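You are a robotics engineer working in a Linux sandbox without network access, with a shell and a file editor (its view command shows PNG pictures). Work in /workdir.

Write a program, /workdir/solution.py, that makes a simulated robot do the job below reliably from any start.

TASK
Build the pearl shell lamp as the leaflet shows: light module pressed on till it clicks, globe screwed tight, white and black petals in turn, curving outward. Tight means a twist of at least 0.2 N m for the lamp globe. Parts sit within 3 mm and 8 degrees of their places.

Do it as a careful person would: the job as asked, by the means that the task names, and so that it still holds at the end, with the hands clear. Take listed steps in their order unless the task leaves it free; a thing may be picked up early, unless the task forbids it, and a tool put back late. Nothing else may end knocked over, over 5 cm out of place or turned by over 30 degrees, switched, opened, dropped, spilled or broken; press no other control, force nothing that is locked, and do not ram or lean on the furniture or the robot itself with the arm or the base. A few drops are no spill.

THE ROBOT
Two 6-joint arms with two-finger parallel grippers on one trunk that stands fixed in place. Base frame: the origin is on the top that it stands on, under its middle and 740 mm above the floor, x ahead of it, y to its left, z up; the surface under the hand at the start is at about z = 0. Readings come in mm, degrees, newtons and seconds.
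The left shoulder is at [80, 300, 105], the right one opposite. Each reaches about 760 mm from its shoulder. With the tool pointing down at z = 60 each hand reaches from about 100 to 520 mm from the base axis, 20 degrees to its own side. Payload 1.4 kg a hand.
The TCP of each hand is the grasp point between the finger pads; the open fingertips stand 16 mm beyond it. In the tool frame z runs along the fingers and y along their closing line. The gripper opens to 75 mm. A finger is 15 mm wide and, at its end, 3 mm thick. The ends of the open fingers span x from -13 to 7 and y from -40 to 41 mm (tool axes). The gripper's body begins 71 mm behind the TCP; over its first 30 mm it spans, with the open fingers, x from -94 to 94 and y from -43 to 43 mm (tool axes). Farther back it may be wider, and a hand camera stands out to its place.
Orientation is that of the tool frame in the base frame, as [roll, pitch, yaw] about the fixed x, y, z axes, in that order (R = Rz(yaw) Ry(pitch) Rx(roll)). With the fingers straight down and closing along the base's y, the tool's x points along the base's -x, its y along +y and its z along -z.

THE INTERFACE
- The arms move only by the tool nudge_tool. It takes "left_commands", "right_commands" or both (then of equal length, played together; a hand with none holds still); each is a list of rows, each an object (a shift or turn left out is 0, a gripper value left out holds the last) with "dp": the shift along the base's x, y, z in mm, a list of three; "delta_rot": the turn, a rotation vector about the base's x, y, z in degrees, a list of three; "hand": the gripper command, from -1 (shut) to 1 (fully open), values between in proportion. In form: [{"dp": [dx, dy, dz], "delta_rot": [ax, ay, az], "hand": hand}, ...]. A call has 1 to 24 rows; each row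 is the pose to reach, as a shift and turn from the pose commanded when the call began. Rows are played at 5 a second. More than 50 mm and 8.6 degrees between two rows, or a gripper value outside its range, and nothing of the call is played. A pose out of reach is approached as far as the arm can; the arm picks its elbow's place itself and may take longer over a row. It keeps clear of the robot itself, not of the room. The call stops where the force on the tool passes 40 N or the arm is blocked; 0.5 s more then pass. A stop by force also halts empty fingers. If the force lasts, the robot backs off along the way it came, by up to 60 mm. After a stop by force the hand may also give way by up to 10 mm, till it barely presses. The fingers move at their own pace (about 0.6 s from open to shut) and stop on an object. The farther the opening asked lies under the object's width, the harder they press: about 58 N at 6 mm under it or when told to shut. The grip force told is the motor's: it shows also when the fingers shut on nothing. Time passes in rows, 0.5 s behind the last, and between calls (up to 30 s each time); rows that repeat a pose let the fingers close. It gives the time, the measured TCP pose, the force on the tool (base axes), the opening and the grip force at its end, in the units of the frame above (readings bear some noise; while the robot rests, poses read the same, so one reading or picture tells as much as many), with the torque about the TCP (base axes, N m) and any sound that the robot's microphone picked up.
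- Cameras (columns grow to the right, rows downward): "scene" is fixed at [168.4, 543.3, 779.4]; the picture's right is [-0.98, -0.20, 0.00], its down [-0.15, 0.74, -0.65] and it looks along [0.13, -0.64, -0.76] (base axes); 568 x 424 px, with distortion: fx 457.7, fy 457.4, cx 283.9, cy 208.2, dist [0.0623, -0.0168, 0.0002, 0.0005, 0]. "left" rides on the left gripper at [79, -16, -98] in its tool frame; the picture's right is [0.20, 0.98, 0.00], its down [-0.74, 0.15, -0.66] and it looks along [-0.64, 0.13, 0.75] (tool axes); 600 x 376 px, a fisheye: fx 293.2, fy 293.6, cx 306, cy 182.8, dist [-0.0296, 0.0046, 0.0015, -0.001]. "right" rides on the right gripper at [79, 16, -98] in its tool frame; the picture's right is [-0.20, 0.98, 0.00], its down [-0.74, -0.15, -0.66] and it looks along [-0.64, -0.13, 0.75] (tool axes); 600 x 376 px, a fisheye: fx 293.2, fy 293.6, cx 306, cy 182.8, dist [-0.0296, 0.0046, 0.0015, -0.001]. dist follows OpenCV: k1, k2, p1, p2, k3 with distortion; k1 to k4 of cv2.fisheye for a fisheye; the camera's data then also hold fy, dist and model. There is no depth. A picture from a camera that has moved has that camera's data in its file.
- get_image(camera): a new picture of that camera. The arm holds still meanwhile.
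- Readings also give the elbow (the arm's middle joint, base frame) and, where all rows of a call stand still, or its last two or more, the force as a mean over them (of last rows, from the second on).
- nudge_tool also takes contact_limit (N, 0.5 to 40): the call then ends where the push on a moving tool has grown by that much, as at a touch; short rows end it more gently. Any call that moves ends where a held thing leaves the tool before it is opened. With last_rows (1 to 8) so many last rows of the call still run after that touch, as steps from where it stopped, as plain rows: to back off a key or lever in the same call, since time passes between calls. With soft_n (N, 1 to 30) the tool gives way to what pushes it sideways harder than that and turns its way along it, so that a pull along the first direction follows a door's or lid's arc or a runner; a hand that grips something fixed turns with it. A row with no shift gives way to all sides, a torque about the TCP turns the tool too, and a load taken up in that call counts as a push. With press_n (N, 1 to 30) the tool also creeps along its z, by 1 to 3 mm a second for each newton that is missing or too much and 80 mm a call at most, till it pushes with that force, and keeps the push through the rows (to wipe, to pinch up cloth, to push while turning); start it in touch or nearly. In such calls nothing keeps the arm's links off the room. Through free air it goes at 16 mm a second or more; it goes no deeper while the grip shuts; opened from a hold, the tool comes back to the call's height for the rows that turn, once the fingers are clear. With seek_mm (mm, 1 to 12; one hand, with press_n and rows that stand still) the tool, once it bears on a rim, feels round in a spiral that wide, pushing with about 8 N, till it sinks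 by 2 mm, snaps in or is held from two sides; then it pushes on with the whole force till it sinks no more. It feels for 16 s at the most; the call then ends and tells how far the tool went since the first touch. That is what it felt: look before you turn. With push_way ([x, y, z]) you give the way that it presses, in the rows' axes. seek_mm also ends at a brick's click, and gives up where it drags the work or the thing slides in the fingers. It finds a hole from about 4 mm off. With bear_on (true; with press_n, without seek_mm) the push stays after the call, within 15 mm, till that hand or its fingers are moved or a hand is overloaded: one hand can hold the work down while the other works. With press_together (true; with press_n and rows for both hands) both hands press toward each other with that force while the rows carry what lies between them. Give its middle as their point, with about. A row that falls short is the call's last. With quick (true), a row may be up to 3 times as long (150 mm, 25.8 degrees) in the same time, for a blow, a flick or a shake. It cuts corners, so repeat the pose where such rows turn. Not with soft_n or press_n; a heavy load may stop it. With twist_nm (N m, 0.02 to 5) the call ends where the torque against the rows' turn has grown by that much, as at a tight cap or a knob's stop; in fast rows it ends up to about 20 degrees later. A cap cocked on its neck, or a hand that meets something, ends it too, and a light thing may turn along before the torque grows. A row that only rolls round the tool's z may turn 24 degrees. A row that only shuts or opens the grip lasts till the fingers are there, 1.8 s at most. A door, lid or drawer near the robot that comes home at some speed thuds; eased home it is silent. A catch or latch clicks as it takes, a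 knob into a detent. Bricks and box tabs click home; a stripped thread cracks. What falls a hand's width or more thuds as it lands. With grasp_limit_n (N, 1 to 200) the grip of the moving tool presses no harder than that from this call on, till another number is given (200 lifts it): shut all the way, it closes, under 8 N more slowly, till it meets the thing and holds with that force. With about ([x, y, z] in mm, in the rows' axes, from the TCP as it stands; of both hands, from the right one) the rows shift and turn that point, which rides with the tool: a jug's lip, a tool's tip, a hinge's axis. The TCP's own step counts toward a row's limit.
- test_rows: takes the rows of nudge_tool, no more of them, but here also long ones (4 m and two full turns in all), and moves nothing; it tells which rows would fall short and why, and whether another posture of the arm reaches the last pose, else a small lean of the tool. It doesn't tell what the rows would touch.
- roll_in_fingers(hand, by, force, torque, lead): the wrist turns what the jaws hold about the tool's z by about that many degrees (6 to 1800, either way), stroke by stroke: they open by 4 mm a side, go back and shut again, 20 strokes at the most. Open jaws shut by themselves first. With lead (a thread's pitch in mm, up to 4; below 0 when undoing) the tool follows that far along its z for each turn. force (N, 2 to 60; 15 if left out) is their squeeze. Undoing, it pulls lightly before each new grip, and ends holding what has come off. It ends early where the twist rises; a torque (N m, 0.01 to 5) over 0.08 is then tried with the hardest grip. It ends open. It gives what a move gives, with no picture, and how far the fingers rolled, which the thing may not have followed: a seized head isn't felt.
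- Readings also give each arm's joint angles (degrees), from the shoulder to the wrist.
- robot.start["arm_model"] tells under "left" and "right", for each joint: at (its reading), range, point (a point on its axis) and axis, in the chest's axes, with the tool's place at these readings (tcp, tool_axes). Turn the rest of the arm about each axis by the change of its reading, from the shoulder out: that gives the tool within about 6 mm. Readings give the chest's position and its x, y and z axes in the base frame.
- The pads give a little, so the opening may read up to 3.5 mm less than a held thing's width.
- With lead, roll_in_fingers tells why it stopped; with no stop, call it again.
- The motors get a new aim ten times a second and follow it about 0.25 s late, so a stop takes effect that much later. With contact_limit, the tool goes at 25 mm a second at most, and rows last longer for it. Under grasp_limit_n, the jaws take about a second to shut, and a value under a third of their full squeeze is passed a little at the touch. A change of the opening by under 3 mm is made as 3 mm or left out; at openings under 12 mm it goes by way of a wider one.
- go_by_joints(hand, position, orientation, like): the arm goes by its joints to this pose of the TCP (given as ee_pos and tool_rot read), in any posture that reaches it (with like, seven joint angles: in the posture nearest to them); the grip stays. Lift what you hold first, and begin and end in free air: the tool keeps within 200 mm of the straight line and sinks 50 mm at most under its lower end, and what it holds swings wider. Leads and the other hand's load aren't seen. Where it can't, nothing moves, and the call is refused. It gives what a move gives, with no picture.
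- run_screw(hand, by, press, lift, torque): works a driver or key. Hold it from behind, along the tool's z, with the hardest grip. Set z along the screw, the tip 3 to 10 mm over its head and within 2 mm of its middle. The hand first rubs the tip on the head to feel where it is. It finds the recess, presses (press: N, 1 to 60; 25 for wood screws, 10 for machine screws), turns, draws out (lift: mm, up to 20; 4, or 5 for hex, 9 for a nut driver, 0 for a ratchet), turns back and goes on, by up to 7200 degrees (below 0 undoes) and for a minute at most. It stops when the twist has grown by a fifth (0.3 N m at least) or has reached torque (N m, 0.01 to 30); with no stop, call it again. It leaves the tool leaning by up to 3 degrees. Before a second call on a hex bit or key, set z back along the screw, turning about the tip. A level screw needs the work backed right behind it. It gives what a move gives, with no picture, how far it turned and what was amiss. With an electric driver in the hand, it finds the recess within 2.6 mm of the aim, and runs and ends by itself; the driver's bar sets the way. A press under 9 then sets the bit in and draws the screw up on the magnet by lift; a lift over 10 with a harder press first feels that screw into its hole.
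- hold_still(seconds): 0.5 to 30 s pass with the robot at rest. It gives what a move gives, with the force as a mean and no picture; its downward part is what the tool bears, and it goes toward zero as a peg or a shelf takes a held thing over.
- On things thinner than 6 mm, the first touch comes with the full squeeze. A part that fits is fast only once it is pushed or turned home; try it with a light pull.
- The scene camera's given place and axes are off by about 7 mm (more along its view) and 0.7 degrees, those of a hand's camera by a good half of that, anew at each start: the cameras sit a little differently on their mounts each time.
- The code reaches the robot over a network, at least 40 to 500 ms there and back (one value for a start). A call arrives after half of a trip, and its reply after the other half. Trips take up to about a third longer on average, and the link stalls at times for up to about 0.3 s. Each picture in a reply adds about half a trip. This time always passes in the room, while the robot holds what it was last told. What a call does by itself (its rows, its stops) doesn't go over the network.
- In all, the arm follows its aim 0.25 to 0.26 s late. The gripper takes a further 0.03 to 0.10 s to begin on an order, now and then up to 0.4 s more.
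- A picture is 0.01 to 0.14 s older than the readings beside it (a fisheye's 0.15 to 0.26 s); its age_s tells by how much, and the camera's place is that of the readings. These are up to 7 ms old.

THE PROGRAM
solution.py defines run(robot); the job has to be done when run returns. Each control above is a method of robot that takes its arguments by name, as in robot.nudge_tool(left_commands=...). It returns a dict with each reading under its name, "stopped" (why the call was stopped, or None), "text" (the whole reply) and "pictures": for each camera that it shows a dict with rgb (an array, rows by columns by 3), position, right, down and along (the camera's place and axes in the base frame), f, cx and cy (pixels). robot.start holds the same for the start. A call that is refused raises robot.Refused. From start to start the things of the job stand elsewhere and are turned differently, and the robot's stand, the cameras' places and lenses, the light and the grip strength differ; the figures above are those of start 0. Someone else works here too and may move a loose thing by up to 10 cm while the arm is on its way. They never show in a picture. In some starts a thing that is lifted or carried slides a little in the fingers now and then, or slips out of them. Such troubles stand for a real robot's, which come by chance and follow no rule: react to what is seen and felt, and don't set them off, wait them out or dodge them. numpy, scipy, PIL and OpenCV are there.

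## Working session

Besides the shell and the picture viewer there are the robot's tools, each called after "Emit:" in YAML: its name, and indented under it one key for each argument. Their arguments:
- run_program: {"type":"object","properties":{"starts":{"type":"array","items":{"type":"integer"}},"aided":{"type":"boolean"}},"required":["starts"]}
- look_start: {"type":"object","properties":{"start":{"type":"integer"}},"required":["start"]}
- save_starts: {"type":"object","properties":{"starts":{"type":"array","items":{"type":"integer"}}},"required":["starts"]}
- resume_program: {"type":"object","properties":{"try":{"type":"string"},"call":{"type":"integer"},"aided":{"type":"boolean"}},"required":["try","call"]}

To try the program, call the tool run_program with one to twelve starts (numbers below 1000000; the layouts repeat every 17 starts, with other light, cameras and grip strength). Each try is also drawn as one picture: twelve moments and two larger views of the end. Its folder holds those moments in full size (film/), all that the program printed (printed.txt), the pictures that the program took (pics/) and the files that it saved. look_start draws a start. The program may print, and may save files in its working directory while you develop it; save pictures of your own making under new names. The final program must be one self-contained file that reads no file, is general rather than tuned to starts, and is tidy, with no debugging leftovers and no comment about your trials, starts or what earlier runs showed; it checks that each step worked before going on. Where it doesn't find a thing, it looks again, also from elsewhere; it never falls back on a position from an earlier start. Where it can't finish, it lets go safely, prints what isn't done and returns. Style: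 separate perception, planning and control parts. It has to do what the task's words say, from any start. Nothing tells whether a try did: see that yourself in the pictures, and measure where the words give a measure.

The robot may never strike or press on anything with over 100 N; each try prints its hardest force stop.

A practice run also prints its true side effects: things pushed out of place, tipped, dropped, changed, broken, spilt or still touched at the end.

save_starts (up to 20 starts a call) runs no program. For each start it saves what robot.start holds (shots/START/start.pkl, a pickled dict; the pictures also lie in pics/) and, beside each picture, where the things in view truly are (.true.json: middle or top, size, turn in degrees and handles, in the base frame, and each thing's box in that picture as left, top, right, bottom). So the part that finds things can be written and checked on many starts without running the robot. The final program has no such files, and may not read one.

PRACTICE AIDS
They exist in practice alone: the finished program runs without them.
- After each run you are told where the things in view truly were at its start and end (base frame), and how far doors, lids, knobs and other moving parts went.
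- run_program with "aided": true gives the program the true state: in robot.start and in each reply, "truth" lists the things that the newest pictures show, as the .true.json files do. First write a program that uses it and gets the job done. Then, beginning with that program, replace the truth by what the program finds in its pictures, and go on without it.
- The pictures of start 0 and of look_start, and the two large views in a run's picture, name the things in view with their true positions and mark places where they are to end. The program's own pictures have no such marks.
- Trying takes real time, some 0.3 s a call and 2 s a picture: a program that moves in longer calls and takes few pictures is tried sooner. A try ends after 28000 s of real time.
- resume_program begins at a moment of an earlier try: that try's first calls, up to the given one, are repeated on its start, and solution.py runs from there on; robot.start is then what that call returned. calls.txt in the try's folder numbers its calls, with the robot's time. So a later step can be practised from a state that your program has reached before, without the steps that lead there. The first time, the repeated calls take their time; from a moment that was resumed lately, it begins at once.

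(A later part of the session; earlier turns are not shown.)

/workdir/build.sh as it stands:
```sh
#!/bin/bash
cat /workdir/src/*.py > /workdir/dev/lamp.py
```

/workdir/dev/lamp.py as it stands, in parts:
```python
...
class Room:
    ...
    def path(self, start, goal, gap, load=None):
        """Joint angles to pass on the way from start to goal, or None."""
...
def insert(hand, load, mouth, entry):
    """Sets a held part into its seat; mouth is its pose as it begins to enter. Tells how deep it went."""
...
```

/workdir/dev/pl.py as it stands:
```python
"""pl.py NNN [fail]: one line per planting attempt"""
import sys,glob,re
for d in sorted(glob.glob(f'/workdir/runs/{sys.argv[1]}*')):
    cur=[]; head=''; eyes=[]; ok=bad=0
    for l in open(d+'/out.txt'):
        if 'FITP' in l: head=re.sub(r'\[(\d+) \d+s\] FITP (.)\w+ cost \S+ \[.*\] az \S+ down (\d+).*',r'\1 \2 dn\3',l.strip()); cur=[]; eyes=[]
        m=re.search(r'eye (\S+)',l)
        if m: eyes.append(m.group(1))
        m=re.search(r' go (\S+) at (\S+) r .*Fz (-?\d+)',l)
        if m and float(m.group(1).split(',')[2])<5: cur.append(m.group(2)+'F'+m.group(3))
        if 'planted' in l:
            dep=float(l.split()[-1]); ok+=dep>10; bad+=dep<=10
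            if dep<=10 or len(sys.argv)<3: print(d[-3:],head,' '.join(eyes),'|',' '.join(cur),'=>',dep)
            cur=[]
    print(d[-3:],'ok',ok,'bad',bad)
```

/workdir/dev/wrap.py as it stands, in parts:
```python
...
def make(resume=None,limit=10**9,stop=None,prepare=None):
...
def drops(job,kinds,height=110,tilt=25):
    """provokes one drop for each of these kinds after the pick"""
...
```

```bash
cd /workdir && cat src/50_job.py
```

```text
# ======================================================================================
# THE JOB
# ======================================================================================

SURVEY = np.array([  # joint angles from which a hand's camera sees its half of the table
    [-50, -13, 102, 61, 87, 25], [-53, -25, 97, 78, 86, 23], [-45, -45, 116, 80, 82, 17], [0, -45, 116, 80, 82, 17],
    [0, -24, 96, 78, 90, 0], [0, -4, 93, 60, 90, 0], [33, -14, 84, 81, 84, 94], [29, -31, 111, 81, 85, 45],
    [45, -44, 115, 79, 90, 0], [50, -38, 102, 73, 72, 71]], float)
GRIPS = {"battery": 25, "module": 25, "globe": 25, "white petal": 20, "black petal": 20}  # in N
TRIES = 24  # steps that one part may take
FAULTS = (Trouble, ArithmeticError, LookupError, ValueError, cv2.error)  # after these a step is planned anew


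class Job:
    """Builds the lamp stage by stage; after each step it plans anew from what the hands hold and the cameras see."""

    def __init__(self, robot):
        self.world = World(robot.start)
        self.heard, self.sought = [], set()
        self.hands = {side: Hand(robot, arm, self.heard) for side, arm in self.world.arms.items()}
        self.whites = self.slot = self.rested = None
        self.last_seen = np.array([300.0, 0, 0])
        self.turned, self.tight, self.base_turns = 0.0, False, 0

    @property
    def clicked(self):
        """Whether the module has snapped in and not come off since."""
        return [sound for sound in self.heard if sound in ("snap", "pop")][-1:] == ["snap"]

    # ---- moving about ----

    def posture(self, side):
        hand, load = self.hands[side], self.world.loads[side]
        if load is None:
            return Posture(hand.joints, hand.opening)
        return Posture(hand.joints, load.width, placed(load.pose, part_balls(load.kind)))

    def room(self, side):
        return Room(self.world, side, self.world.things, self.posture(other_side(side)))

    def travel(self, side, joints):
        hand, posture = self.hands[side], self.posture(side)
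        if not joint_margin(joints) > 0:
            raise Trouble(f"the {side} arm can't reach its goal")
        way = self.room(side).path(hand.joints, joints, posture.gap, posture.load)
        if way is None:
            self.world.mishaps[side] = np.r_[self.world.mishaps[side], [joints]]
            raise Trouble(f"no free way for the {side} arm")
        hand.bias = np.zeros(6)
        for start, corner in zip([hand.joints, *way], way):
            try:
                hand.play([corner])
            except Stopped as stop:
                if "other arm" in str(stop):
                    self.world.mishaps[side] = np.r_[self.world.mishaps[side], [joints]]
                    with suppress(Stopped):
                        hand.play([start])
                elif "left the tool" not in str(stop):
                    ahead = hand.joints + 8 * unit(corner - hand.joints)
                    self.world.barred[side] = np.r_[self.world.barred[side], [ahead]]
                raise

    def park(self, side):
        if abs(self.hands[side].joints - PARKED).max() > 4:
            self.travel(side, PARKED)

    def reach(self, side, tool):
        """Brings a hand to rest at a pose."""
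        hand = self.hands[side]
        self.travel(side, hand.arm.joints_for(tool))
        hand.settle(tool, tries=1)
        return hand

    def look_from(self, side, joints):
        hand = self.hands[side]
        self.park(other_side(side))
        self.travel(side, joints)
        hand.rest(2)
        return hand.look()

    def looks_at(self, point, count=3):
        """Pictures of a place from all round, taken one by one as they are asked for."""
        for side in nearer_first(point):
            for joints in viewpoints(Room(self.world, side, self.world.things), point, self.posture(side), count):
                yield self.look_from(side, joints)

    def looks_over_table(self, near):
        for side, joints in itertools.product(nearer_first(near), SURVEY):
            posture = self.posture(side)
            if Room(self.world, side, self.world.things).clearance(joints[None], posture.gap, posture.load) > 15:
                yield self.look_from(side, joints)

    def looks_all_round(self, point):
        return itertools.chain(self.looks_at(point), self.looks_over_table(point))

    # ---- finding things ----

    def survey(self):
        world, views = self.world, []
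        for side, hand in self.hands.items():
            own = []
            for joints in SURVEY:
                hand.play([joints] * 3)
                own.append(hand.picture())
            hand.play([PARKED])
            learn_table_colour(own)
            world.find_mount(own[::3])
            views += own
        for view in views:
            view.mask_fingers()
            view.even_light()
        world.find_base(views)
        if not world.all("base"):
            raise Trouble("the lamp's base is nowhere to be seen")
        world.calibrate()
        world.locate(world.base, views, 5)
        world.calibrate()
        world.find(world.missing(), views, (1.5, 0.5))
        for slack in (5, 3):
            for thing in world.things:
                world.locate(thing, views, slack)
            world.calibrate()
        world.find(world.missing(), views)

    def search(self, kind):
        """Looks for a missing thing where one was last seen and then all over the table; a find is checked closely."""
        world, views, known = self.world, [], len(self.world.things)
        for side, hand in self.hands.items():
            hand.opening = hand.opening if world.loads[side] else OPEN
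        for view in self.looks_all_round(self.last_seen * [1, 1, 0]):
            views.append(view)
            world.find([kind], views, since=-1)
            if len(world.things) > known:
                more = [look for thing in world.things[known:]
                        for look in itertools.islice(self.looks_at(thing.middle), 2)]
                views += more
                del world.things[known:]
                world.find([kind], views, since=-1 - len(more))
                world.things[known:] = [thing for thing in world.things[known:] if thing.evidence > 0.7]
            if len(world.things) > known:
                return
        self.sought.add(kind)
        raise Trouble(f"the {kind} is nowhere to be seen")

    def lamp_in(self, view, leeway):
        """The lamp's pose by a picture. If it isn't where it was, it is looked for, and the step begins anew."""
        world = self.world
        lamp = world.sight_lamp(view)
        if lamp is None:
            looks = itertools.chain([view], self.looks_all_round(world.base.middle))
            found = any(world.find_lamp(look) for look in looks)
            raise Trouble("the lamp had to be looked for" if found else "the lamp is nowhere to be seen")
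        if norm(difference(lamp, world.base.pose)) > leeway:
            world.move_lamp(lamp)
            raise Trouble("the lamp has moved")
        return lamp

    def face_lamp(self, side, tool):
        """Brings a hand to a pose by the lamp; gives the lamp's pose as the hand's camera finds it on the way."""
        world, load = self.world, self.world.loads[side]
        self.park(other_side(side))
        hand = self.reach(side, vantage(self.room(side), tool, self.posture(side), load))
        view = hand.look()
        if load is not None:
            self.check_load(side, view)
        before, lamp = world.base.pose, self.lamp_in(view, 12)
        world.move_lamp(lamp)
        if norm(difference(tool, hand.tool)) > 8:
            hand.glide(lamp @ inv(before) @ tool)
        return lamp

    def check_load(self, side, view=None):
        """Makes sure that a hand still holds its part, and how."""
        hand, load = self.hands[side], self.world.loads[side]
        if not load.fills(hand.gap):
            raise Trouble(f"the {side} hand has lost the {load.kind}")
        return load.width < 10 or load.refine(view or hand.look(), hand.arm.mount)

    def check_fitted(self, thing, view):
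        """Makes sure that a part sits in its seat; otherwise it counts as a loose one again."""
        for look in itertools.chain([view], self.looks_at(thing.middle, 2)):
            offset = self.world.sight_fitted(look, thing)
            if offset is not None:
                return
        self.world.things.remove(thing)
        self.world.fallen.add(thing.kind)
        self.last_seen = thing.middle
        raise Trouble(f"the {thing.kind} is not in its seat")

    # ---- the steps ----

    def take(self, hand, kind, grasp, pose):
        """Closes a hand on a part that lies at this pose, from where the hand waits before it."""
        tool = pose @ grasp.tool
        low = apply(tool, hand_balls(hand.side, round(grasp.opening))[:, :3])[:, 2].min() < 4.5
        hand.glide(shift(z=-1.0 * low) @ tool, pace=5)
        slip = unscrew(inv(hand.tool) @ tool) * [1, 0, 1, 0, 1, 0]
        hand.shut(HARDEST_GRIP if grasp.width < 10 else GRIPS[kind])
        load = Load(kind, grasp.width, screw(slip) @ inv(grasp.tool if grasp.squared is None else grasp.squared))
        if not load.fills(hand.gap):
            hand.open(grasp.opening)
            hand.glide(tool @ shift(z=-APPROACH))
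            raise Trouble(f"the {hand.side} hand has missed the {kind}")
        load.width, load.doubt = hand.gap, load.slack(2.0 if is_petal(kind) else 0.8)
        return load

    def pick(self, thing, step):
        world, grasp, hand = self.world, step.grasp, self.hands[step.side]
        self.park(other_side(step.side))
        hand.opening = float(grasp.opening)
        self.reach(step.side, step.tool @ shift(z=-APPROACH))
        spin, self.last_seen = inv(thing.pose) @ step.pose, thing.middle
        for slack in (4, 1.5):
            if slack < 4:
                hand.settle(thing.pose @ spin @ grasp.tool @ shift(z=-28), tries=2)
            view = hand.look()
            sighting = world.sight(view, thing, thing.doubt(slack, slack, 1.5, 2.0 if is_petal(thing.kind) else 0.7))
            if not sighting.good:
                world.things.remove(thing)
                hand.glide(step.tool @ shift(z=-APPROACH))
                return self.search(thing.kind)
            thing.pose = view.pose @ sighting.pose
            if norm(difference(thing.pose @ spin @ grasp.tool, step.tool)) > 8:
                return hand.glide(step.tool @ shift(z=-APPROACH))
        world.things.remove(thing)
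        self.rested = thing.pose
        world.loads[hand.side] = self.take(hand, thing.kind, grasp, thing.pose @ spin)
        hand.glide(shift(z=45) @ hand.tool, pace=10)
        return self.check_load(hand.side)

    def hand_over(self, side, step):
        world, load, taker = self.world, self.world.loads[side], self.hands[step.side]
        self.park(step.side)
        giver = self.reach(side, step.pose @ inv(load.pose))
        self.check_load(side)
        pose = giver.tool @ load.pose
        taker.opening = float(step.grasp.opening)
        self.reach(step.side, pose @ step.grasp.tool @ shift(z=-APPROACH))
        view = taker.look()
        doubt = Thing(load.kind, pose).doubt(3, 1.5, 3, 1.5)
        sighting = load.best_fit(view, inv(giver.tool) @ view.pose, doubt, giver.fingers_in(view), (0.4, 0.12))
        if sighting.good:
            expected, pose = pose, view.pose @ sighting.pose
            if norm(difference(pose, expected)[3:]) > 9 and is_petal(load.kind):
                load.swing_like(replace(load, pose=inv(giver.tool) @ pose))
                raise Trouble(f"the {load.kind} has swung in the fingers")
        taker.settle(pose @ step.grasp.tool @ shift(z=-30), tries=2)
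        taken = self.take(taker, load.kind, step.grasp, pose)
        world.loads = {side: None, step.side: taken}
        giver.open(load.width + 16)
        giver.glide(giver.tool @ shift(z=-APPROACH))
        taker.rest(1)
        view = giver.look()
        taken.refine(view, inv(taker.tool) @ view.pose, taker.fingers_in(view), (2.0, 0.7))
        self.check_load(step.side)
        self.park(side)

    def lay(self, step):
        load = self.world.loads[step.side]
        self.park(other_side(step.side))
        hand = self.reach(step.side, shift(z=45) @ step.tool)
        self.check_load(step.side)
        tool = step.pose @ inv(load.pose)
        hand.glide(shift(z=12) @ tool)
        hand.glide(tool, pace=4)
        self.let_go(hand, Thing(load.kind, step.seat), tool)

    def let_go(self, hand, thing, tool):
        hand.open(self.world.loads[hand.side].width + 20)
        self.world.loads[hand.side] = None
        self.world.things.append(thing)
        hand.glide(tool @ shift(z=-50), pace=10)

    def fit(self, step):
        world, load, hand = self.world, self.world.loads[step.side], self.hands[step.side]
        entry, seat = entry_for(load.kind, step.grasp), inv(world.base.pose) @ step.pose
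        hover = entry.pose(step.pose, entry.landing + (entry.depth + HOVER) * UP)
        lamp = self.face_lamp(step.side, hover @ inv(load.pose))
        mouth = lamp @ seat @ shift(z=entry.depth)
        try:
            depth = insert(hand, load, mouth, entry)
        except Stopped:
            depth = 0
        if depth < 0.7 * entry.depth or load.kind == "globe" and not self.clicked:
            hand.glide(shift(z=HOVER + max(mouth[2, 3] - (hand.tool @ load.pose)[2, 3], 0)) @ hand.tool, pace=5)
            raise Trouble(f"the {load.kind} has not gone in well")
        if load.kind == "globe":
            seat, self.turned = shift(z=GLOBE_LOOSE), 0.0
        tool, thing = hand.tool, Thing(load.kind, world.base.pose @ seat, seat=seat)
        hand.glide(tool)
        self.let_go(hand, thing, tool)
        self.check_fitted(thing, hand.look())

    def watch_from(self, side, joints):
        """Takes a hand to a post by the lamp; gives its picture and the lamp's pose in that."""
        hand = self.hands[side]
        self.travel(side, joints)
        hand.rest(3)
        view = hand.look()
        return view, self.lamp_in(view, 14)

    def fit_petal(self, step):
        """One hand plants the petal while the other hand's camera watches its foot, from two posts in turn."""
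        world, load, hand = self.world, self.world.loads[step.side], self.hands[step.side]
        watcher, entry = self.hands[other_side(step.side)], entry_for(load.kind, step.grasp)
        mouth = step.pose @ shift(z=entry.depth)
        hover, low = entry.pose(mouth, entry.landing + STANDOFF * UP, 0.5), entry.pose(mouth, entry.landing + 10 * UP)
        posts = watch_pair(world, step, hover, low)
        if not posts:
            raise Trouble("no place to watch the slot from")
        watch, watcher.opening, depth = Watch(world, watcher, hand, mouth), 0.0, 0.0
        self.park(step.side)
        watch.aim(*self.watch_from(watcher.side, posts[0]))
        self.reach(step.side, hover @ inv(load.pose))
        try:
            watch.look()
            hand.settle(low @ inv(watch.held.pose), tries=2)
            watch.look()
            view, lamp = self.watch_from(watcher.side, posts[1])
            watch.aim(view, lamp)
            watch.look(view=view)
            for _ in range(2):
                depth = plant(hand, watch, entry)
                if depth > entry.depth - 4:
                    break
                hand.glide(shift(z=7 + max(depth, 0)) @ hand.tool, pace=5)
            else:
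                raise Trouble(f"the {load.kind} has not gone in well")
        except Trouble:
            load.swing_like(watch.held)
            hand.glide(shift(z=np.clip((hover - hand.tool @ watch.held.pose)[2, 3], 5, 40)) @ hand.tool, pace=6)
            raise
        tool, thing = hand.tool, Thing(load.kind, step.pose, seat=inv(world.base.pose) @ step.pose)
        hand.glide(shift(z=-1) @ tool)
        self.let_go(hand, thing, tool)
        self.check_fitted(thing, watcher.look())

    def press_module(self):
        if self.world.all("globe") and self.world.all("globe")[0].seat is not None:
            raise Trouble("the module has come loose under the globe")
        found = press_step(self.world, [side for side, load in self.world.loads.items() if load is None])
        if found is None:
            return self.put_down()
        side, tool = found
        hand, on_lamp = self.hands[side], inv(self.world.base.pose) @ tool
        hand.opening = 0.0
        lamp = self.face_lamp(side, tool @ shift(z=-40))
        hand.shut(HARDEST_GRIP)
        press(hand, lamp @ on_lamp)
        return hand.glide(tool @ shift(z=-40))

    def begin_stroke(self, height, span, clockwise=True):
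        """Brings an open hand round the lamp's axis; gives the hand and the tool poses of its stroke."""
        found = best_stroke(self.world, height, span)
        if found is None:
            raise Trouble("no hand can turn there")
        side, stroke = found[0], found[1][::1 if clockwise else -1]
        hand, on_lamp = self.hands[side], inv(self.world.base.pose) @ stroke
        hand.opening = OPEN
        stroke = self.face_lamp(side, stroke[0] @ shift(z=-APPROACH)) @ on_lamp
        hand.settle(stroke[0] @ shift(z=-10))
        return hand, stroke

    def turn_base(self, angle):
        """Turns the base by its socket or, once that is covered, by the tight globe."""
        height, width = (GLOBE_HOLD, ROUND_PARTS["globe"][0]) if self.tight else (SOCKET_HOLD, SOCKET_WIDTH)
        self.base_turns += 1
        hand, stroke = self.begin_stroke(height, max(abs(angle) + 2 * STROKE_STEP, 18), angle < 0)
        hand.glide(stroke[0])
        hand.shut(35 if self.tight else HARDEST_GRIP)
        if abs(hand.gap - width) < 5:
            with suppress(Stopped):
                hand.play(hand.arm.joints_for(stroke[:round(abs(angle) / STROKE_STEP) + 2]) + hand.bias)
        hand.rest(2)
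        hand.glide(hand.tool)
        hand.open(OPEN)
        hand.glide(hand.tool @ shift(z=-APPROACH))
        self.world.move_lamp(self.world.base.pose @ turn("z", angle))
        any(self.world.find_lamp(look) for look in self.looks_all_round(self.world.base.middle))

    def screw_globe(self):
        """Turns the globe till it resists, and then once more, slowly and with a firmer grip."""
        hand, stroke = self.begin_stroke(GLOBE_HOLD, STROKE_MOST)
        span = STROKE_STEP * (len(stroke) - 1)
        for _ in range(int(1250 / span) + 1):
            share, resisted = turn_stroke(hand, stroke, 16)
            self.turned += share * span
            if resisted:
                break
        self.tight = turn_stroke(hand, stroke[:5], 25, split=4)[1] and self.turned > 600
        hand.glide(stroke[0] @ shift(z=-APPROACH))
        if self.tight:
            globe = self.world.all("globe")[0]
            globe.seat = shift(z=GLOBE_TIGHT)
            globe.pose = self.world.base.pose @ globe.seat
            self.world.sight_fitted(hand.look(), globe)

    # ---- choosing the next step ----

    def free_seats(self, kind):
        """The seats that are left for a kind of part, by their slots."""
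        base = self.world.base.pose
        if not is_petal(kind):
            return {0: base @ shift(z=SEATS[kind][1])}
        self.whites = self.whites or white_slots(self.world)
        return {slot: slot_pose(base, slot) for slot in self.world.open_slots
                if (slot in self.whites) == (kind == "white petal")}

    def held_grasp(self, side):
        load = self.world.loads[side]
        return Grasp(inv(load.pose), min(load.width + 16, OPEN), load.width)

    def install(self, kind):
        """Takes one step toward fitting the parts of this kind."""
        world = self.world
        for side, load in world.loads.items():
            if load is not None:
                return self.carry_on(side, load) if load.kind == kind else self.put_down()
        angle = base_turn(world, range(-56, 1, 4), 25) if self.tight else base_turn(world, range(-28, 29, 4), 11)
        if angle and self.base_turns < 6:
            return self.turn_base(angle)
        if kind in world.missing() and (kind not in self.sought or not world.loose(kind)):
            return self.search(kind)
        seats = self.free_seats(kind)
        pairs = petal_matches(world, kind, list(seats), world.things)[1] if is_petal(kind) else [(world.loose(kind)[0], 0)]
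        for thing, self.slot in pairs:
            step = Planner(world, kind, [(seats[self.slot], 0)]).from_table(thing.pose)
            if step is not None:
                return self.pick(thing, step)
        blocker = blocker_step(world, world.loose(kind))
        if blocker is None:
            raise Trouble(f"no way to take the {kind}")
        return self.pick(*blocker)

    def carry_on(self, side, load):
        seats = [(seat, LAY_COST / 2 * (slot != self.slot)) for slot, seat in self.free_seats(load.kind).items()]
        step = Planner(self.world, load.kind, seats).from_hand(side, self.held_grasp(side), self.rested)
        return self.put_down() if step is None else self.carry_out(side, step)

    def carry_out(self, side, step):
        load = self.world.loads[side]
        if step is None:
            raise Trouble(f"no way on for the {load.kind}")
        if step.action == "pass":
            self.hand_over(side, step)
        elif step.action == "lay":
            self.lay(step)
        elif is_petal(load.kind):
            self.fit_petal(step)
        else:
            self.fit(step)

    def put_down(self):
        """Lays whatever the hands hold on a free place of the table; a pinched petal is first taken by its tab."""
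        for side in [*SIDES, *SIDES]:
            load = self.world.loads[side]
            if load is not None:
                planner, grasp = Planner(self.world, load.kind, []), self.held_grasp(side)
                steps = planner.passes_back(side, grasp) if load.width < 10 else (
                    lay_places(planner.rooms[side], load.kind, grasp))
                self.carry_out(side, next(iter(steps), None))

    def recover(self, fault):
        """Notes the postures in which a step has failed and whether a part has been lost, and untangles the arms."""
        for side, hand in self.hands.items():
            self.world.mishaps[side] = np.r_[self.world.mishaps[side], [hand.joints]]
            load = self.world.loads[side]
            if load is not None:
                hand.rest(2)
                if not load.fills(hand.gap):
                    self.last_seen = hand.tool[:3, 3]
                    self.world.loads[side] = None
                    self.world.fallen.add(load.kind)
                    hand.open(load.width + 20)
        if "other arm" in str(fault):
            for side in 2 * sorted(SIDES, key=lambda side: self.world.loads[side] is not None):
                with suppress(Trouble):
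                    self.park(side)

    def stages(self):
        """The leaflet's steps in order: their names, whether they are done, and what takes them a step further."""
        def fitting(kind):
            for number in range(WANTED[kind]):
                name = f"fitting {kind} {number + 1}" if is_petal(kind) else f"fitting the {kind}"
                yield name, sum(thing.kind == kind for thing in self.world.fitted) > number, lambda: self.install(kind)

        yield "finding the base", bool(self.world.all("base")), self.survey
        yield from fitting("battery")
        yield from fitting("module")
        yield "pressing the module on", self.clicked, self.press_module
        yield from fitting("globe")
        yield "screwing the globe tight", self.tight, self.screw_globe
        yield from fitting("white petal")
        yield from fitting("black petal")

    def advance(self, action):
        try:
            action()
        except FAULTS as fault:
            print(f"Trying again: {fault}.")
            with suppress(Trouble):
                self.recover(fault)

    def run(self):
        tries = Counter()
        while True:
            left = [(name, action) for name, done, action in self.stages() if not done]
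            if not left or tries[left[0][0]] == TRIES:
                break
            tries[left[0][0]] += 1
            self.advance(left[0][1])
        self.advance(self.put_down)
        for side in SIDES:
            self.advance(partial(self.park, side))
        print("Not done: " + ", ".join(name for name, _ in left) if left else "The lamp is built.")


def run(robot):
    Job(robot).run()
```

```bash
cd /workdir && ./build.sh && cat > solution.py <<'E'
import sys,os; sys.path.insert(0,'/workdir/dev'); import wrap
n=int(os.getcwd().split('start')[-1]); run=wrap.make(limit=1300,prepare=(lambda j:wrap.drops(j,['module'],85,20)) if n==204 else None)
E
```

```text
(no output)
```

Emit:
run_program:
  starts: [204,206,211,212,214,215,218,220]
  aided: true

```text
start 204: the program ran to its end; ended at 2076 s after 1366 calls; force stops 0; side effects: none; picture: runs/055_start204/film.png
truly, at the start (base frame, mm): lamp base middle [367.0, -104.0, 31.0], turned 72.0 degrees; lamp battery middle [443.0, 154.0, 20.0], turned 60.0 degrees; white shell petal middle [363.0, 251.0, 10.0], turned -106.0 degrees; white shell petal middle [109.0, -126.0, 10.0], turned -64.0 degrees; white shell petal middle [218.0, -172.0, 10.0], turned 132.0 degrees; black shell petal middle [319.0, -391.0, 10.0], turned -175.0 degrees; black shell petal middle [340.0, -273.0, 16.0], turned 16.0 degrees; black shell petal middle [311.0, -527.0, 2.0], turned -172.0 degrees; light module middle [174.0, -485.0, 12.0], turned 45.0 degrees; lamp globe middle [180.0, -343.0, 29.0], turned 123.0 degrees; leaflet middle [657.0, -65.0, 133.0], turned -95.0 degrees; polished half shell middle [670.0, -550.0, 6.0], turned -90.0 degrees
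truly, at the end (base frame, mm): lamp base middle [414.0, -125.0, 31.0], turned 72.0 degrees; lamp battery middle [414.0, -126.0, 60.0], turned 30.0 degrees; white shell petal middle [363.0, 251.0, 10.0], turned -106.0 degrees; white shell petal middle [109.0, -126.0, 10.0], turned -64.0 degrees; white shell petal middle [218.0, -172.0, 10.0], turned 132.0 degrees; black shell petal middle [319.0, -391.0, 10.0], turned -175.0 degrees; black shell petal middle [340.0, -273.0, 16.0], turned 16.0 degrees; black shell petal middle [311.0, -527.0, 2.0], turned -172.0 degrees; light module middle [116.0, -409.0, 12.0], turned 29.0 degrees; lamp globe middle [180.0, -343.0, 29.0], turned 123.0 degrees
19 troubles; [1366 2076s] stopped by harness | [1366 2076s] END cpu 142

start 206: the program ran to its end; ended at 1276 s after 755 calls; force stops 0; side effects: none; picture: runs/055_start206/film.png
truly, at the start (base frame, mm): lamp base middle [170.0, -78.0, 31.0], turned 109.0 degrees; lamp battery middle [288.0, 86.0, 20.0], turned -152.0 degrees; white shell petal middle [157.0, 103.0, 10.0], turned -142.0 degrees; white shell petal middle [420.0, 133.0, 15.0], turned -103.0 degrees; white shell petal middle [431.0, 244.0, 10.0], turned -157.0 degrees; black shell petal middle [363.0, -466.0, 16.0], turned 180.0 degrees; black shell petal middle [213.0, -324.0, 10.0], turned 155.0 degrees; black shell petal middle [482.0, -205.0, 10.0], turned 71.0 degrees; light module middle [411.0, -174.0, 12.0], turned 37.0 degrees; lamp globe middle [341.0, -69.0, 29.0], turned 88.0 degrees; leaflet middle [597.0, 82.0, 133.0], turned -86.0 degrees; polished half shell middle [670.0, -450.0, 6.0], turned -90.0 degrees; polished half shell middle [610.0, -600.0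, 6.0], turned -20.0 degrees
truly, at the end (base frame, mm): lamp base middle [175.0, -78.0, 31.0], turned 97.0 degrees; white shell petal middle [169.0, -3.0, 75.0], turned 6.0 degrees; white shell petal middle [244.0, -108.0, 74.0], turned -113.0 degrees; white shell petal middle [115.0, -123.0, 74.0], turned 127.0 degrees; black shell petal middle [106.0, -48.0, 74.0], turned 67.0 degrees; black shell petal middle [236.0, -34.0, 74.0], turned -53.0 degrees; black shell petal middle [184.0, -153.0, 74.0], turned -173.0 degrees; lamp globe middle [175.0, -78.0, 83.0], turned 163.0 degrees
1 troubles; The lamp is built. | [755 1276s] END cpu 129

start 211: the program ran to its end; ended at 1504 s after 900 calls; force stops 0; side effects: none; picture: runs/055_start211/film.png
truly, at the start (base frame, mm): lamp base middle [160.0, 23.0, 31.0], turned -81.0 degrees; lamp battery middle [504.0, -32.0, 20.0], turned 177.0 degrees; white shell petal middle [466.0, 162.0, 10.0], turned 104.0 degrees; white shell petal middle [462.0, 302.0, 10.0], turned 4.0 degrees; white shell petal middle [337.0, -2.0, 10.0], turned 28.0 degrees; black shell petal middle [322.0, -127.0, 10.0], turned -170.0 degrees; black shell petal middle [433.0, -186.0, 10.0], turned -121.0 degrees; black shell petal middle [515.0, -443.0, 10.0], turned 92.0 degrees; light module middle [321.0, 120.0, 12.0], turned -67.0 degrees; lamp globe middle [479.0, 51.0, 29.0], turned 112.0 degrees; leaflet middle [658.0, 116.0, 133.0], turned -86.0 degrees; polished half shell middle [670.0, -400.0, 6.0], turned -90.0 degrees; polished half shell middle [610.0, -550.0, 6.0], turned -20.0 degrees
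truly, at the end (base frame, mm): lamp base middle [160.0, 23.0, 31.0], turned -81.0 degrees; white shell petal middle [102.0, -24.0, 74.0], turned 129.0 degrees; white shell petal middle [230.0, -4.0, 74.0], turned -111.0 degrees; white shell petal middle [148.0, 98.0, 74.0], turned 9.0 degrees; black shell petal middle [172.0, -51.0, 74.0], turned -171.0 degrees; black shell petal middle [219.0, 71.0, 74.0], turned -51.0 degrees; black shell petal middle [90.0, 50.0, 74.0], turned 69.0 degrees; lamp globe middle [160.0, 23.0, 83.0], turned 159.0 degrees
6 troubles; The lamp is built. | [900 1504s] END cpu 80

start 212: the program ran to its end; ended at 1506 s after 737 calls; force stops 0; side effects: none; picture: runs/055_start212/film.png
truly, at the start (base frame, mm): lamp base middle [390.0, 248.0, 31.0], turned 105.0 degrees; lamp battery middle [147.0, 341.0, 20.0], turned 97.0 degrees; white shell petal middle [182.0, 490.0, 10.0], turned -16.0 degrees; white shell petal middle [352.0, 467.0, 16.0], turned -73.0 degrees; white shell petal middle [326.0, 391.0, 10.0], turned -93.0 degrees; black shell petal middle [480.0, -91.0, 10.0], turned -46.0 degrees; black shell petal middle [453.0, 40.0, 10.0], turned 47.0 degrees; black shell petal middle [255.0, -27.0, 10.0], turned -33.0 degrees; light module middle [77.0, 84.0, 12.0], turned 75.0 degrees; lamp globe middle [191.0, 158.0, 29.0], turned -133.0 degrees; leaflet middle [616.0, 333.0, 133.0], turned -89.0 degrees; polished half shell middle [610.0, -300.0, 6.0], turned -20.0 degrees; polished half shell middle [670.0, -150.0, 6.0], turned -90.0 degrees
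truly, at the end (base frame, mm): lamp base middle [390.0, 248.0, 31.0], turned 105.0 degrees; white shell petal middle [409.0, 175.0, 74.0], turned -165.0 degrees; white shell petal middle [318.0, 268.0, 74.0], turned 75.0 degrees; white shell petal middle [444.0, 301.0, 74.0], turned -45.0 degrees; black shell petal middle [372.0, 321.0, 74.0], turned 15.0 degrees; black shell petal middle [463.0, 228.0, 74.0], turned -105.0 degrees; black shell petal middle [337.0, 195.0, 74.0], turned 135.0 degrees; lamp globe middle [390.0, 248.0, 83.0], turned -103.0 degrees
2 troubles; The lamp is built. | [737 1506s] END cpu 89

start 214: the program ran to its end; ended at 1678 s after 824 calls; force stops 0; side effects: none; picture: runs/055_start214/film.png
truly, at the start (base frame, mm): lamp base middle [328.0, -203.0, 31.0], turned -44.0 degrees; lamp battery middle [257.0, 53.0, 20.0], turned -17.0 degrees; white shell petal middle [159.0, -10.0, 10.0], turned 96.0 degrees; white shell petal middle [466.0, 45.0, 10.0], turned -125.0 degrees; white shell petal middle [126.0, -189.0, 10.0], turned 172.0 degrees; black shell petal middle [247.0, -626.0, 10.0], turned -33.0 degrees; black shell petal middle [485.0, -548.0, 10.0], turned 172.0 degrees; black shell petal middle [285.0, -497.0, 10.0], turned 157.0 degrees; light module middle [425.0, -379.0, 12.0], turned -98.0 degrees; lamp globe middle [124.0, -497.0, 29.0], turned -174.0 degrees; leaflet middle [632.0, -185.0, 133.0], turned -90.0 degrees
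truly, at the end (base frame, mm): lamp base middle [329.0, -204.0, 31.0], turned -44.0 degrees; white shell petal middle [401.0, -184.0, 74.0], turned -74.0 degrees; white shell petal middle [310.0, -277.0, 74.0], turned 166.0 degrees; white shell petal middle [275.0, -152.0, 74.0], turned 46.0 degrees; black shell petal middle [383.0, -256.0, 74.0], turned -134.0 degrees; black shell petal middle [256.0, -225.0, 74.0], turned 106.0 degrees; black shell petal middle [347.0, -131.0, 74.0], turned -14.0 degrees; lamp globe middle [329.0, -204.0, 83.0], turned 21.0 degrees
4 troubles; The lamp is built. | [824 1678s] END cpu 98

start 215: the program ran to its end; ended at 2323 s after 1383 calls; force stops 0; side effects: none; picture: runs/055_start215/film.png
truly, at the start (base frame, mm): lamp base middle [190.0, 104.0, 31.0], turned 73.0 degrees; lamp battery middle [287.0, 531.0, 20.0], turned -104.0 degrees; white shell petal middle [247.0, 336.0, 10.0], turned 151.0 degrees; white shell petal middle [144.0, 367.0, 10.0], turned 174.0 degrees; white shell petal middle [386.0, 194.0, 10.0], turned 12.0 degrees; black shell petal middle [223.0, -112.0, 10.0], turned -176.0 degrees; black shell petal middle [428.0, -178.0, 10.0], turned -13.0 degrees; black shell petal middle [312.0, -147.0, 10.0], turned 43.0 degrees; light module middle [427.0, 304.0, 12.0], turned 167.0 degrees; lamp globe middle [491.0, 52.0, 29.0], turned -3.0 degrees; leaflet middle [610.0, 394.0, 133.0], turned -102.0 degrees; polished half shell middle [610.0, -300.0, 6.0], turned -20.0 degrees; polished half shell middle [670.0, -150.0, 6.0], turned -90.0 degrees
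truly, at the end (base frame, mm): lamp base middle [190.0, 104.0, 31.0], turned 73.0 degrees; white shell petal middle [264.0, 120.0, 74.0], turned -77.0 degrees; white shell petal middle [144.0, 367.0, 10.0], turned 174.0 degrees; white shell petal middle [168.0, 32.0, 74.0], turned 163.0 degrees; black shell petal middle [242.0, 48.0, 74.0], turned -137.0 degrees; black shell petal middle [138.0, 158.0, 74.0], turned 43.0 degrees; black shell petal middle [213.0, 176.0, 74.0], turned -17.0 degrees; lamp globe middle [190.0, 104.0, 83.0], turned -163.0 degrees
10 troubles; [1383 2323s] stopped by harness | [1383 2323s] END cpu 152

start 218: the program ran to its end; ended at 1267 s after 676 calls; force stops 0; side effects: none; picture: runs/055_start218/film.png
truly, at the start (base frame, mm): lamp base middle [377.0, -178.0, 31.0], turned 82.0 degrees; lamp battery middle [212.0, 132.0, 20.0], turned 53.0 degrees; white shell petal middle [219.0, -105.0, 10.0], turned 29.0 degrees; white shell petal middle [133.0, -64.0, 10.0], turned -13.0 degrees; white shell petal middle [422.0, 20.0, 10.0], turned 174.0 degrees; black shell petal middle [309.0, -513.0, 10.0], turned 29.0 degrees; black shell petal middle [417.0, -481.0, 10.0], turned 151.0 degrees; black shell petal middle [202.0, -332.0, 10.0], turned -76.0 degrees; light module middle [249.0, 45.0, 12.0], turned 29.0 degrees; lamp globe middle [185.0, -214.0, 29.0], turned 43.0 degrees; leaflet middle [618.0, 63.0, 133.0], turned -83.0 degrees; polished half shell middle [670.0, -550.0, 6.0], turned -90.0 degrees
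truly, at the end (base frame, mm): lamp base middle [377.0, -178.0, 31.0], turned 82.0 degrees; white shell petal middle [318.0, -131.0, 74.0], turned 52.0 degrees; white shell petal middle [447.0, -151.0, 74.0], turned -68.0 degrees; white shell petal middle [366.0, -253.0, 74.0], turned 172.0 degrees; black shell petal middle [307.0, -206.0, 74.0], turned 112.0 degrees; black shell petal middle [436.0, -225.0, 74.0], turned -128.0 degrees; black shell petal middle [388.0, -104.0, 74.0], turned -8.0 degrees; lamp globe middle [377.0, -178.0, 83.0], turned 113.0 degrees
0 troubles; The lamp is built. | [676 1267s] END cpu 73

start 220: the program ran to its end; ended at 1855 s after 1043 calls; force stops 0; side effects: none; picture: runs/055_start220/film.png
truly, at the start (base frame, mm): lamp base middle [192.0, 44.0, 31.0], turned 164.0 degrees; lamp battery middle [254.0, 515.0, 20.0], turned -19.0 degrees; white shell petal middle [437.0, 450.0, 10.0], turned -56.0 degrees; white shell petal middle [214.0, 403.0, 10.0], turned -32.0 degrees; white shell petal middle [452.0, 113.0, 10.0], turned -23.0 degrees; black shell petal middle [364.0, -124.0, 17.0], turned 75.0 degrees; black shell petal middle [352.0, 27.0, 16.0], turned -4.0 degrees; black shell petal middle [246.0, -150.0, 10.0], turned 8.0 degrees; light module middle [120.0, -99.0, 12.0], turned -3.0 degrees; lamp globe middle [207.0, 251.0, 29.0], turned -17.0 degrees; leaflet middle [606.0, 373.0, 133.0], turned -90.0 degrees; polished half shell middle [610.0, -400.0, 6.0], turned -20.0 degrees; polished half shell middle [670.0, -250.0, 6.0], turned -90.0 degrees
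truly, at the end (base frame, mm): lamp base middle [192.0, 44.0, 31.0], turned 164.0 degrees; white shell petal middle [264.0, 24.0, 74.0], turned -106.0 degrees; white shell petal middle [173.0, 117.0, 74.0], turned 14.0 degrees; black shell petal middle [245.0, 97.0, 74.0], turned -46.0 degrees; black shell petal middle [119.0, 64.0, 74.0], turned 74.0 degrees; lamp globe middle [192.0, 44.0, 83.0], turned 118.0 degrees; leaflet middle [606.0, 373.0, 133.0], turned -90.0 degrees
9 troubles; The lamp is built. | [1043 1854s] END cpu 117
```

```bash
cd /workdir; for s in 204 206 211 212 214 215 218 220; do echo "== $s"; grep -B1 -E "Trying|BUG" runs/055_start$s/out.txt | grep -v "^--" | awk '/^\[[0-9]+ /{n=$1} /Trying|BUG/{print n, $0}' | cut -c1-150 | sed 's/Trying again: //'; done
```

```text
== 204
[57 the lamp had to be looked for.
[92 dropped.
[152 the right arm stopped: out of reach, approached as far as the arm can: row 1 (row 1: the arm would meet the robot's body.
[153 the module is nowhere to be seen.
[238 the module is nowhere to be seen.
[311 the module is nowhere to be seen.
[384 the module is nowhere to be seen.
[457 the module is nowhere to be seen.
[530 the module is nowhere to be seen.
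[603 the module is nowhere to be seen.
[687 the module is nowhere to be seen.
[760 the module is nowhere to be seen.
[833 the module is nowhere to be seen.
[906 the module is nowhere to be seen.
[979 the module is nowhere to be seen.
[1063 the module is nowhere to be seen.
[1136 the module is nowhere to be seen.
[1209 the module is nowhere to be seen.
[1293 the module is nowhere to be seen.
== 206
[274 the left arm stopped: out of reach, approached as far as the arm can: row 2 (row 2: the arm would meet the other arm.
== 211
[365 the left arm stopped: out of reach, approached as far as the arm can: row 4 (row 4: the arm would meet the other arm.
[408 the right arm stopped: out of reach, approached as far as the arm can: row 1 (row 1: the arm would meet the other arm.
[482 the white petal has not gone in well.
[766 the left arm stopped: stopped in row 6 (left hand): the held thing left the tool; the commanded pose is now the measured one.
[787 the left hand has missed the black petal.
[843 the left arm stopped: out of reach, approached as far as the arm can: row 6 (row 6: the arm would meet the other arm.
== 212
[323 the right arm stopped: stopped in row 5 (right hand): the held thing left the tool; the commanded pose is now the measured one.
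[415 the right arm stopped: out of reach, approached as far as the arm can: row 6 (row 6: the arm would meet the other arm.
== 214
[377 the right arm stopped: out of reach, approached as far as the arm can: row 2 (row 2: the arm would meet the robot's body.
[378 the right arm stopped: out of reach, approached as far as the arm can: row 1 (row 1: the arm would meet the robot's body.
[403 the right arm stopped: out of reach, approached as far as the arm can: row 5 (row 5: the arm would meet the robot's body.
[738 the right hand has missed the black petal.
== 215
[535 the lamp had to be looked for.
[702 the left arm stopped: stopped in row 11 (left hand): the arm was blocked (upper arm on something outside); the commanded pose is no
[725 the left arm stopped: stopped in row 10 (left hand): the arm was blocked (upper arm on something outside); the commanded pose is no
[749 the black petal is nowhere to be seen.
[840 the black petal is nowhere to be seen.
[930 the black petal is nowhere to be seen.
[1026 the black petal is nowhere to be seen.
[1115 the black petal is nowhere to be seen.
[1204 the black petal is nowhere to be seen.
[1293 the black petal is nowhere to be seen.
== 218
== 220
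[66 the left arm stopped: stopped in row 7 (left hand): the held thing left the tool; the commanded pose is now the measured one.
[433 the right arm stopped: stopped in row 7 (right hand): the held thing left the tool; the commanded pose is now the measured one.
[433 the left arm stopped: stopped in row 7 (left hand): the held thing left the tool; the commanded pose is now the measured one.
[433 the right arm stopped: stopped in row 16 (right hand): the held thing left the tool; the commanded pose is now the measured one.
[598 the left hand has missed the white petal.
[618 the left hand has missed the white petal.
[638 the left hand has missed the white petal.
[720 the lamp had to be looked for.
[720 the left arm stopped: stopped in row 4 (left hand): the held thing left the tool; the commanded pose is now the measured one.
```

```bash
cd /workdir && python3 dev/pl.py 055 fail | cut -c1-330
```

```text
204 ok 0 bad 0
206 ok 6 bad 0
211 413 r dn38 125/23/257 80/32/269 | 4.8,10.6,2.9F12 5.9,1.3,1.4F15 4.6,0.3,-0.2F11 4.1,0.1,-1.1F8 3.5,-0.1,-0.9F11 2.8,-0.1,-1.3F8 2.6,-0.2,-0.9F9 1.3,-0.6,-0.7F20 => 0.7
211 413 r dn38 125/23/257 80/32/269 | 6.5,10.2,2.4F15 5.0,0.9,-0.4F10 4.9,0.0,-0.5F10 3.8,0.0,-0.8F9 3.3,-0.3,-1.2F6 3.0,-0.3,-1.6F14 2.8,-0.3,-1.6F14 0.5,-0.5,-0.8F23 => 0.8
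211 ok 6 bad 2
212 ok 6 bad 0
214 462 r dn28 18/27/203 -14/33/187 | -3.3,8.8,3.6F18 -2.5,-1.1,3.1F19 -3.6,-0.5,3.2F18 -5.0,-0.7,3.6F17 -3.1,1.7,3.3F15 -6.3,2.5,1.3F14 => 0.0
214 ok 6 bad 1
215 249 l dn24 131/51/274 118/24/248 | -4.0,12.3,4.1F18 -3.3,1.8,0.5F8 -3.1,1.8,-0.1F3 0.0,1.7,-0.7F4 0.3,1.8,-0.6F2 0.7,2.1,-0.7F3 0.7,2.5,-0.5F3 -4.3,-0.1,2.0F16 => -2.0
215 618 l dn29 -131/28/307 128/50/267 | -3.3,11.3,2.9F20 -3.8,2.2,3.0F14 -4.4,0.8,1.5F8 -5.4,-0.5,3.7F19 -2.6,1.4,1.4F8 -5.3,3.1,3.1F19 => 0.0
215 ok 5 bad 2
218 ok 6 bad 0
220 ok 6 bad 0
```

```bash
cd /workdir && grep -E "PICK|FIT|LAY|PASS|search|found|survey|Trying|planted|fitted" runs/055_start215/out.txt | sed -E 's/truth \[[^]]*\] //' | cut -c1-170 | head -60
```

```text
[42 60s] survey: base [191.9 104.2] missing []
[42 60s] PICK battery left cost 2.7 w 27.0 open 46 gc 0.0 at [288.6 533.3 20. ] down 0.
[53 98s] FIT left cost 1.4 [192. 104.2 40.2] down 1.1
[68 124s]   fitted battery [ 2.1 0. 2. 0. -2.4 0. ] seen 0.71 m 0.79 tilt 0 err [ 0.8 0.1 -0. ] dtilt 0.0
[68 124s] PICK module left cost 2.8 w 35.5 open 54 gc 0.0 at [426.7 304.7 12. ] down 0.
[78 140s] FIT left cost 1.5 [191.8 103.1 62. ] down 0.2
[98 176s]   fitted module [ 0.3 0.4 2.8 0.1 -0.3 -0. ] seen 1.00 m 0.97 tilt 0 err [-0.7 -1.2 -1. ] dtilt 0.0
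[108 192s] PICK globe left cost 8.2 w 56.5 open 75.0 gc 0.5 at [492.3 53.1 29.1] down 21.1
[119 210s] PASS cost 6.0 [229.7 35.9 135. ]
[136 240s] FIT right cost 1.4 [191.6 103.3 58. ] down 15.1
[154 271s]   fitted globe [ 1.8 -3.3 -0.5 -3.6 -1.9 0. ] seen 1.00 m 0.58 tilt 0 err [ 2.3 -0.3 0. ] dtilt 0.0
[222 451s]   fitted globe [ 0.6 4. -0.5 5. -1.4 0. ] seen 1.00 m 0.68 tilt 0 err [0.5 0.3 0. ] dtilt 0.0
[222 451s] PICK white petal right cost 7.5 w 15.0 open 34.0 gc 0.4 at [ 428.8 -178.8 12.4] down 19.7
[234 492s] PASS cost 5.5 [ 317.4 -128. 125.5]
[249 520s] FITP left cost 1.5 [150. 148.6 26. ] az 133 down 24.9
[289 576s]   planted -2.
[326 619s]   planted 13.2
[330 626s]   fitted white petal False seen 0.85 m 0.32 tilt 108 err [-106.2 -177.5 65. ] dtilt -108.0
[335 635s]   fitted white petal [-0.3 -1.9 0.8 -2.5 -0.6 -0.3] seen 0.66 m 0.50 tilt 108 err [-106.2 -177.5 65. ] dtilt -108.0
[335 635s] PICK white petal left cost 10.0 w 15.0 open 34.0 gc 0.2 at [247.4 336.8 11.4] down 4.4
[346 655s] PASS cost 7.7 [382.7 24.4 146.6]
[363 688s] FITP right cost 2.5 [249.1 117.3 26. ] az 13 down 49.9
[401 745s]   planted 11.9
[405 752s]   fitted white petal [ 0.4 0. 2.5 -2.3 1.7 0. ] seen 0.85 m 0.79 tilt 4 err [-1.7 0.3 1. ] dtilt -4.0
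[405 752s] PICK white petal left cost 8.8 w 15.0 open 34.0 gc 0.5 at [387. 193.6 10.9] down 11.9
[417 778s] PASS cost 6.3 [281.1 -36.9 156.7]
[434 809s] FITP right cost 1.7 [172.5 47.1 26. ] az -107 down 25.
[481 880s]   planted 12.
[485 885s]   fitted white petal [-0.6 0.1 1.2 -2.2 0.2 -0.2] seen 0.86 m 0.60 tilt 4 err [0.4 2.2 1. ] dtilt -4.0
[485 885s] PICK black petal left cost 8.1 w 15.0 open 34.0 gc 0.0 at [ 225.8 -111.3 11.3] down 19.5
[498 920s] PASS cost 6.5 [307.1 64.9 154. ]
[514 950s] FITP right cost 1.7 [231.1 60.1 26. ] az -47 down 37.
Trying again: the lamp had to be looked for.
[537 996s] FITP right cost 1.7 [229.6 58.6 26. ] az -48 down 37.
[582 1057s]   planted 12.2
[586 1062s]   fitted black petal [ 0.3 -1.3 1.8 -1.8 0.2 1.6] seen 0.84 m 0.93 tilt 4 err [-3.3 -0.4 1. ] dtilt -4.0
[586 1062s] PICK black petal right cost 7.8 w 15.0 open 34.0 gc 0.2 at [ 315.9 -147.3 11.2] down 4.8
[599 1090s] PASS cost 5.8 [291.4 50.2 178.4]
[618 1126s] FITP left cost 1.5 [207.6 160.2 26. ] az 72 down 29.5
[660 1187s]   planted 0.
[692 1222s]   planted 13.9
[696 1228s]   fitted black petal [-0.1 -0.4 2.3 -2.7 -0.8 0.9] seen 0.83 m 0.85 tilt 4 err [-1.3 -3. 1. ] dtilt -4.0
[696 1228s] PICK black petal right cost 9.7 w 15.0 open 34.0 gc 0.5 at [ 348. -453.5 15.4] down 35.4
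[702 1243s] search black petal [ 348. -453.5 15.4]
Trying again: the left arm stopped: stopped in row 11 (left hand): the arm was blocked (upper arm on something outside); the commanded pose is now the measured one.
[725 1291s] search black petal [ 348. -453.5 15.4]
Trying again: the left arm stopped: stopped in row 10 (left hand): the arm was blocked (upper arm on something outside); the commanded pose is now the measured one.
[749 1346s] search black petal [ 348. -453.5 15.4]
Trying again: the black petal is nowhere to be seen.
[840 1487s] search black petal [ 348. -453.5 15.4]
Trying again: the black petal is nowhere to be seen.
[930 1624s] search black petal [ 348. -453.5 15.4]
Trying again: the black petal is nowhere to be seen.
[1026 1773s] search black petal [ 348. -453.5 15.4]
Trying again: the black petal is nowhere to be seen.
[1115 1910s] search black petal [ 348. -453.5 15.4]
Trying again: the black petal is nowhere to be seen.
[1204 2048s] search black petal [ 348. -453.5 15.4]
Trying again: the black petal is nowhere to be seen.
[1293 2187s] search black petal [ 348. -453.5 15.4]
```

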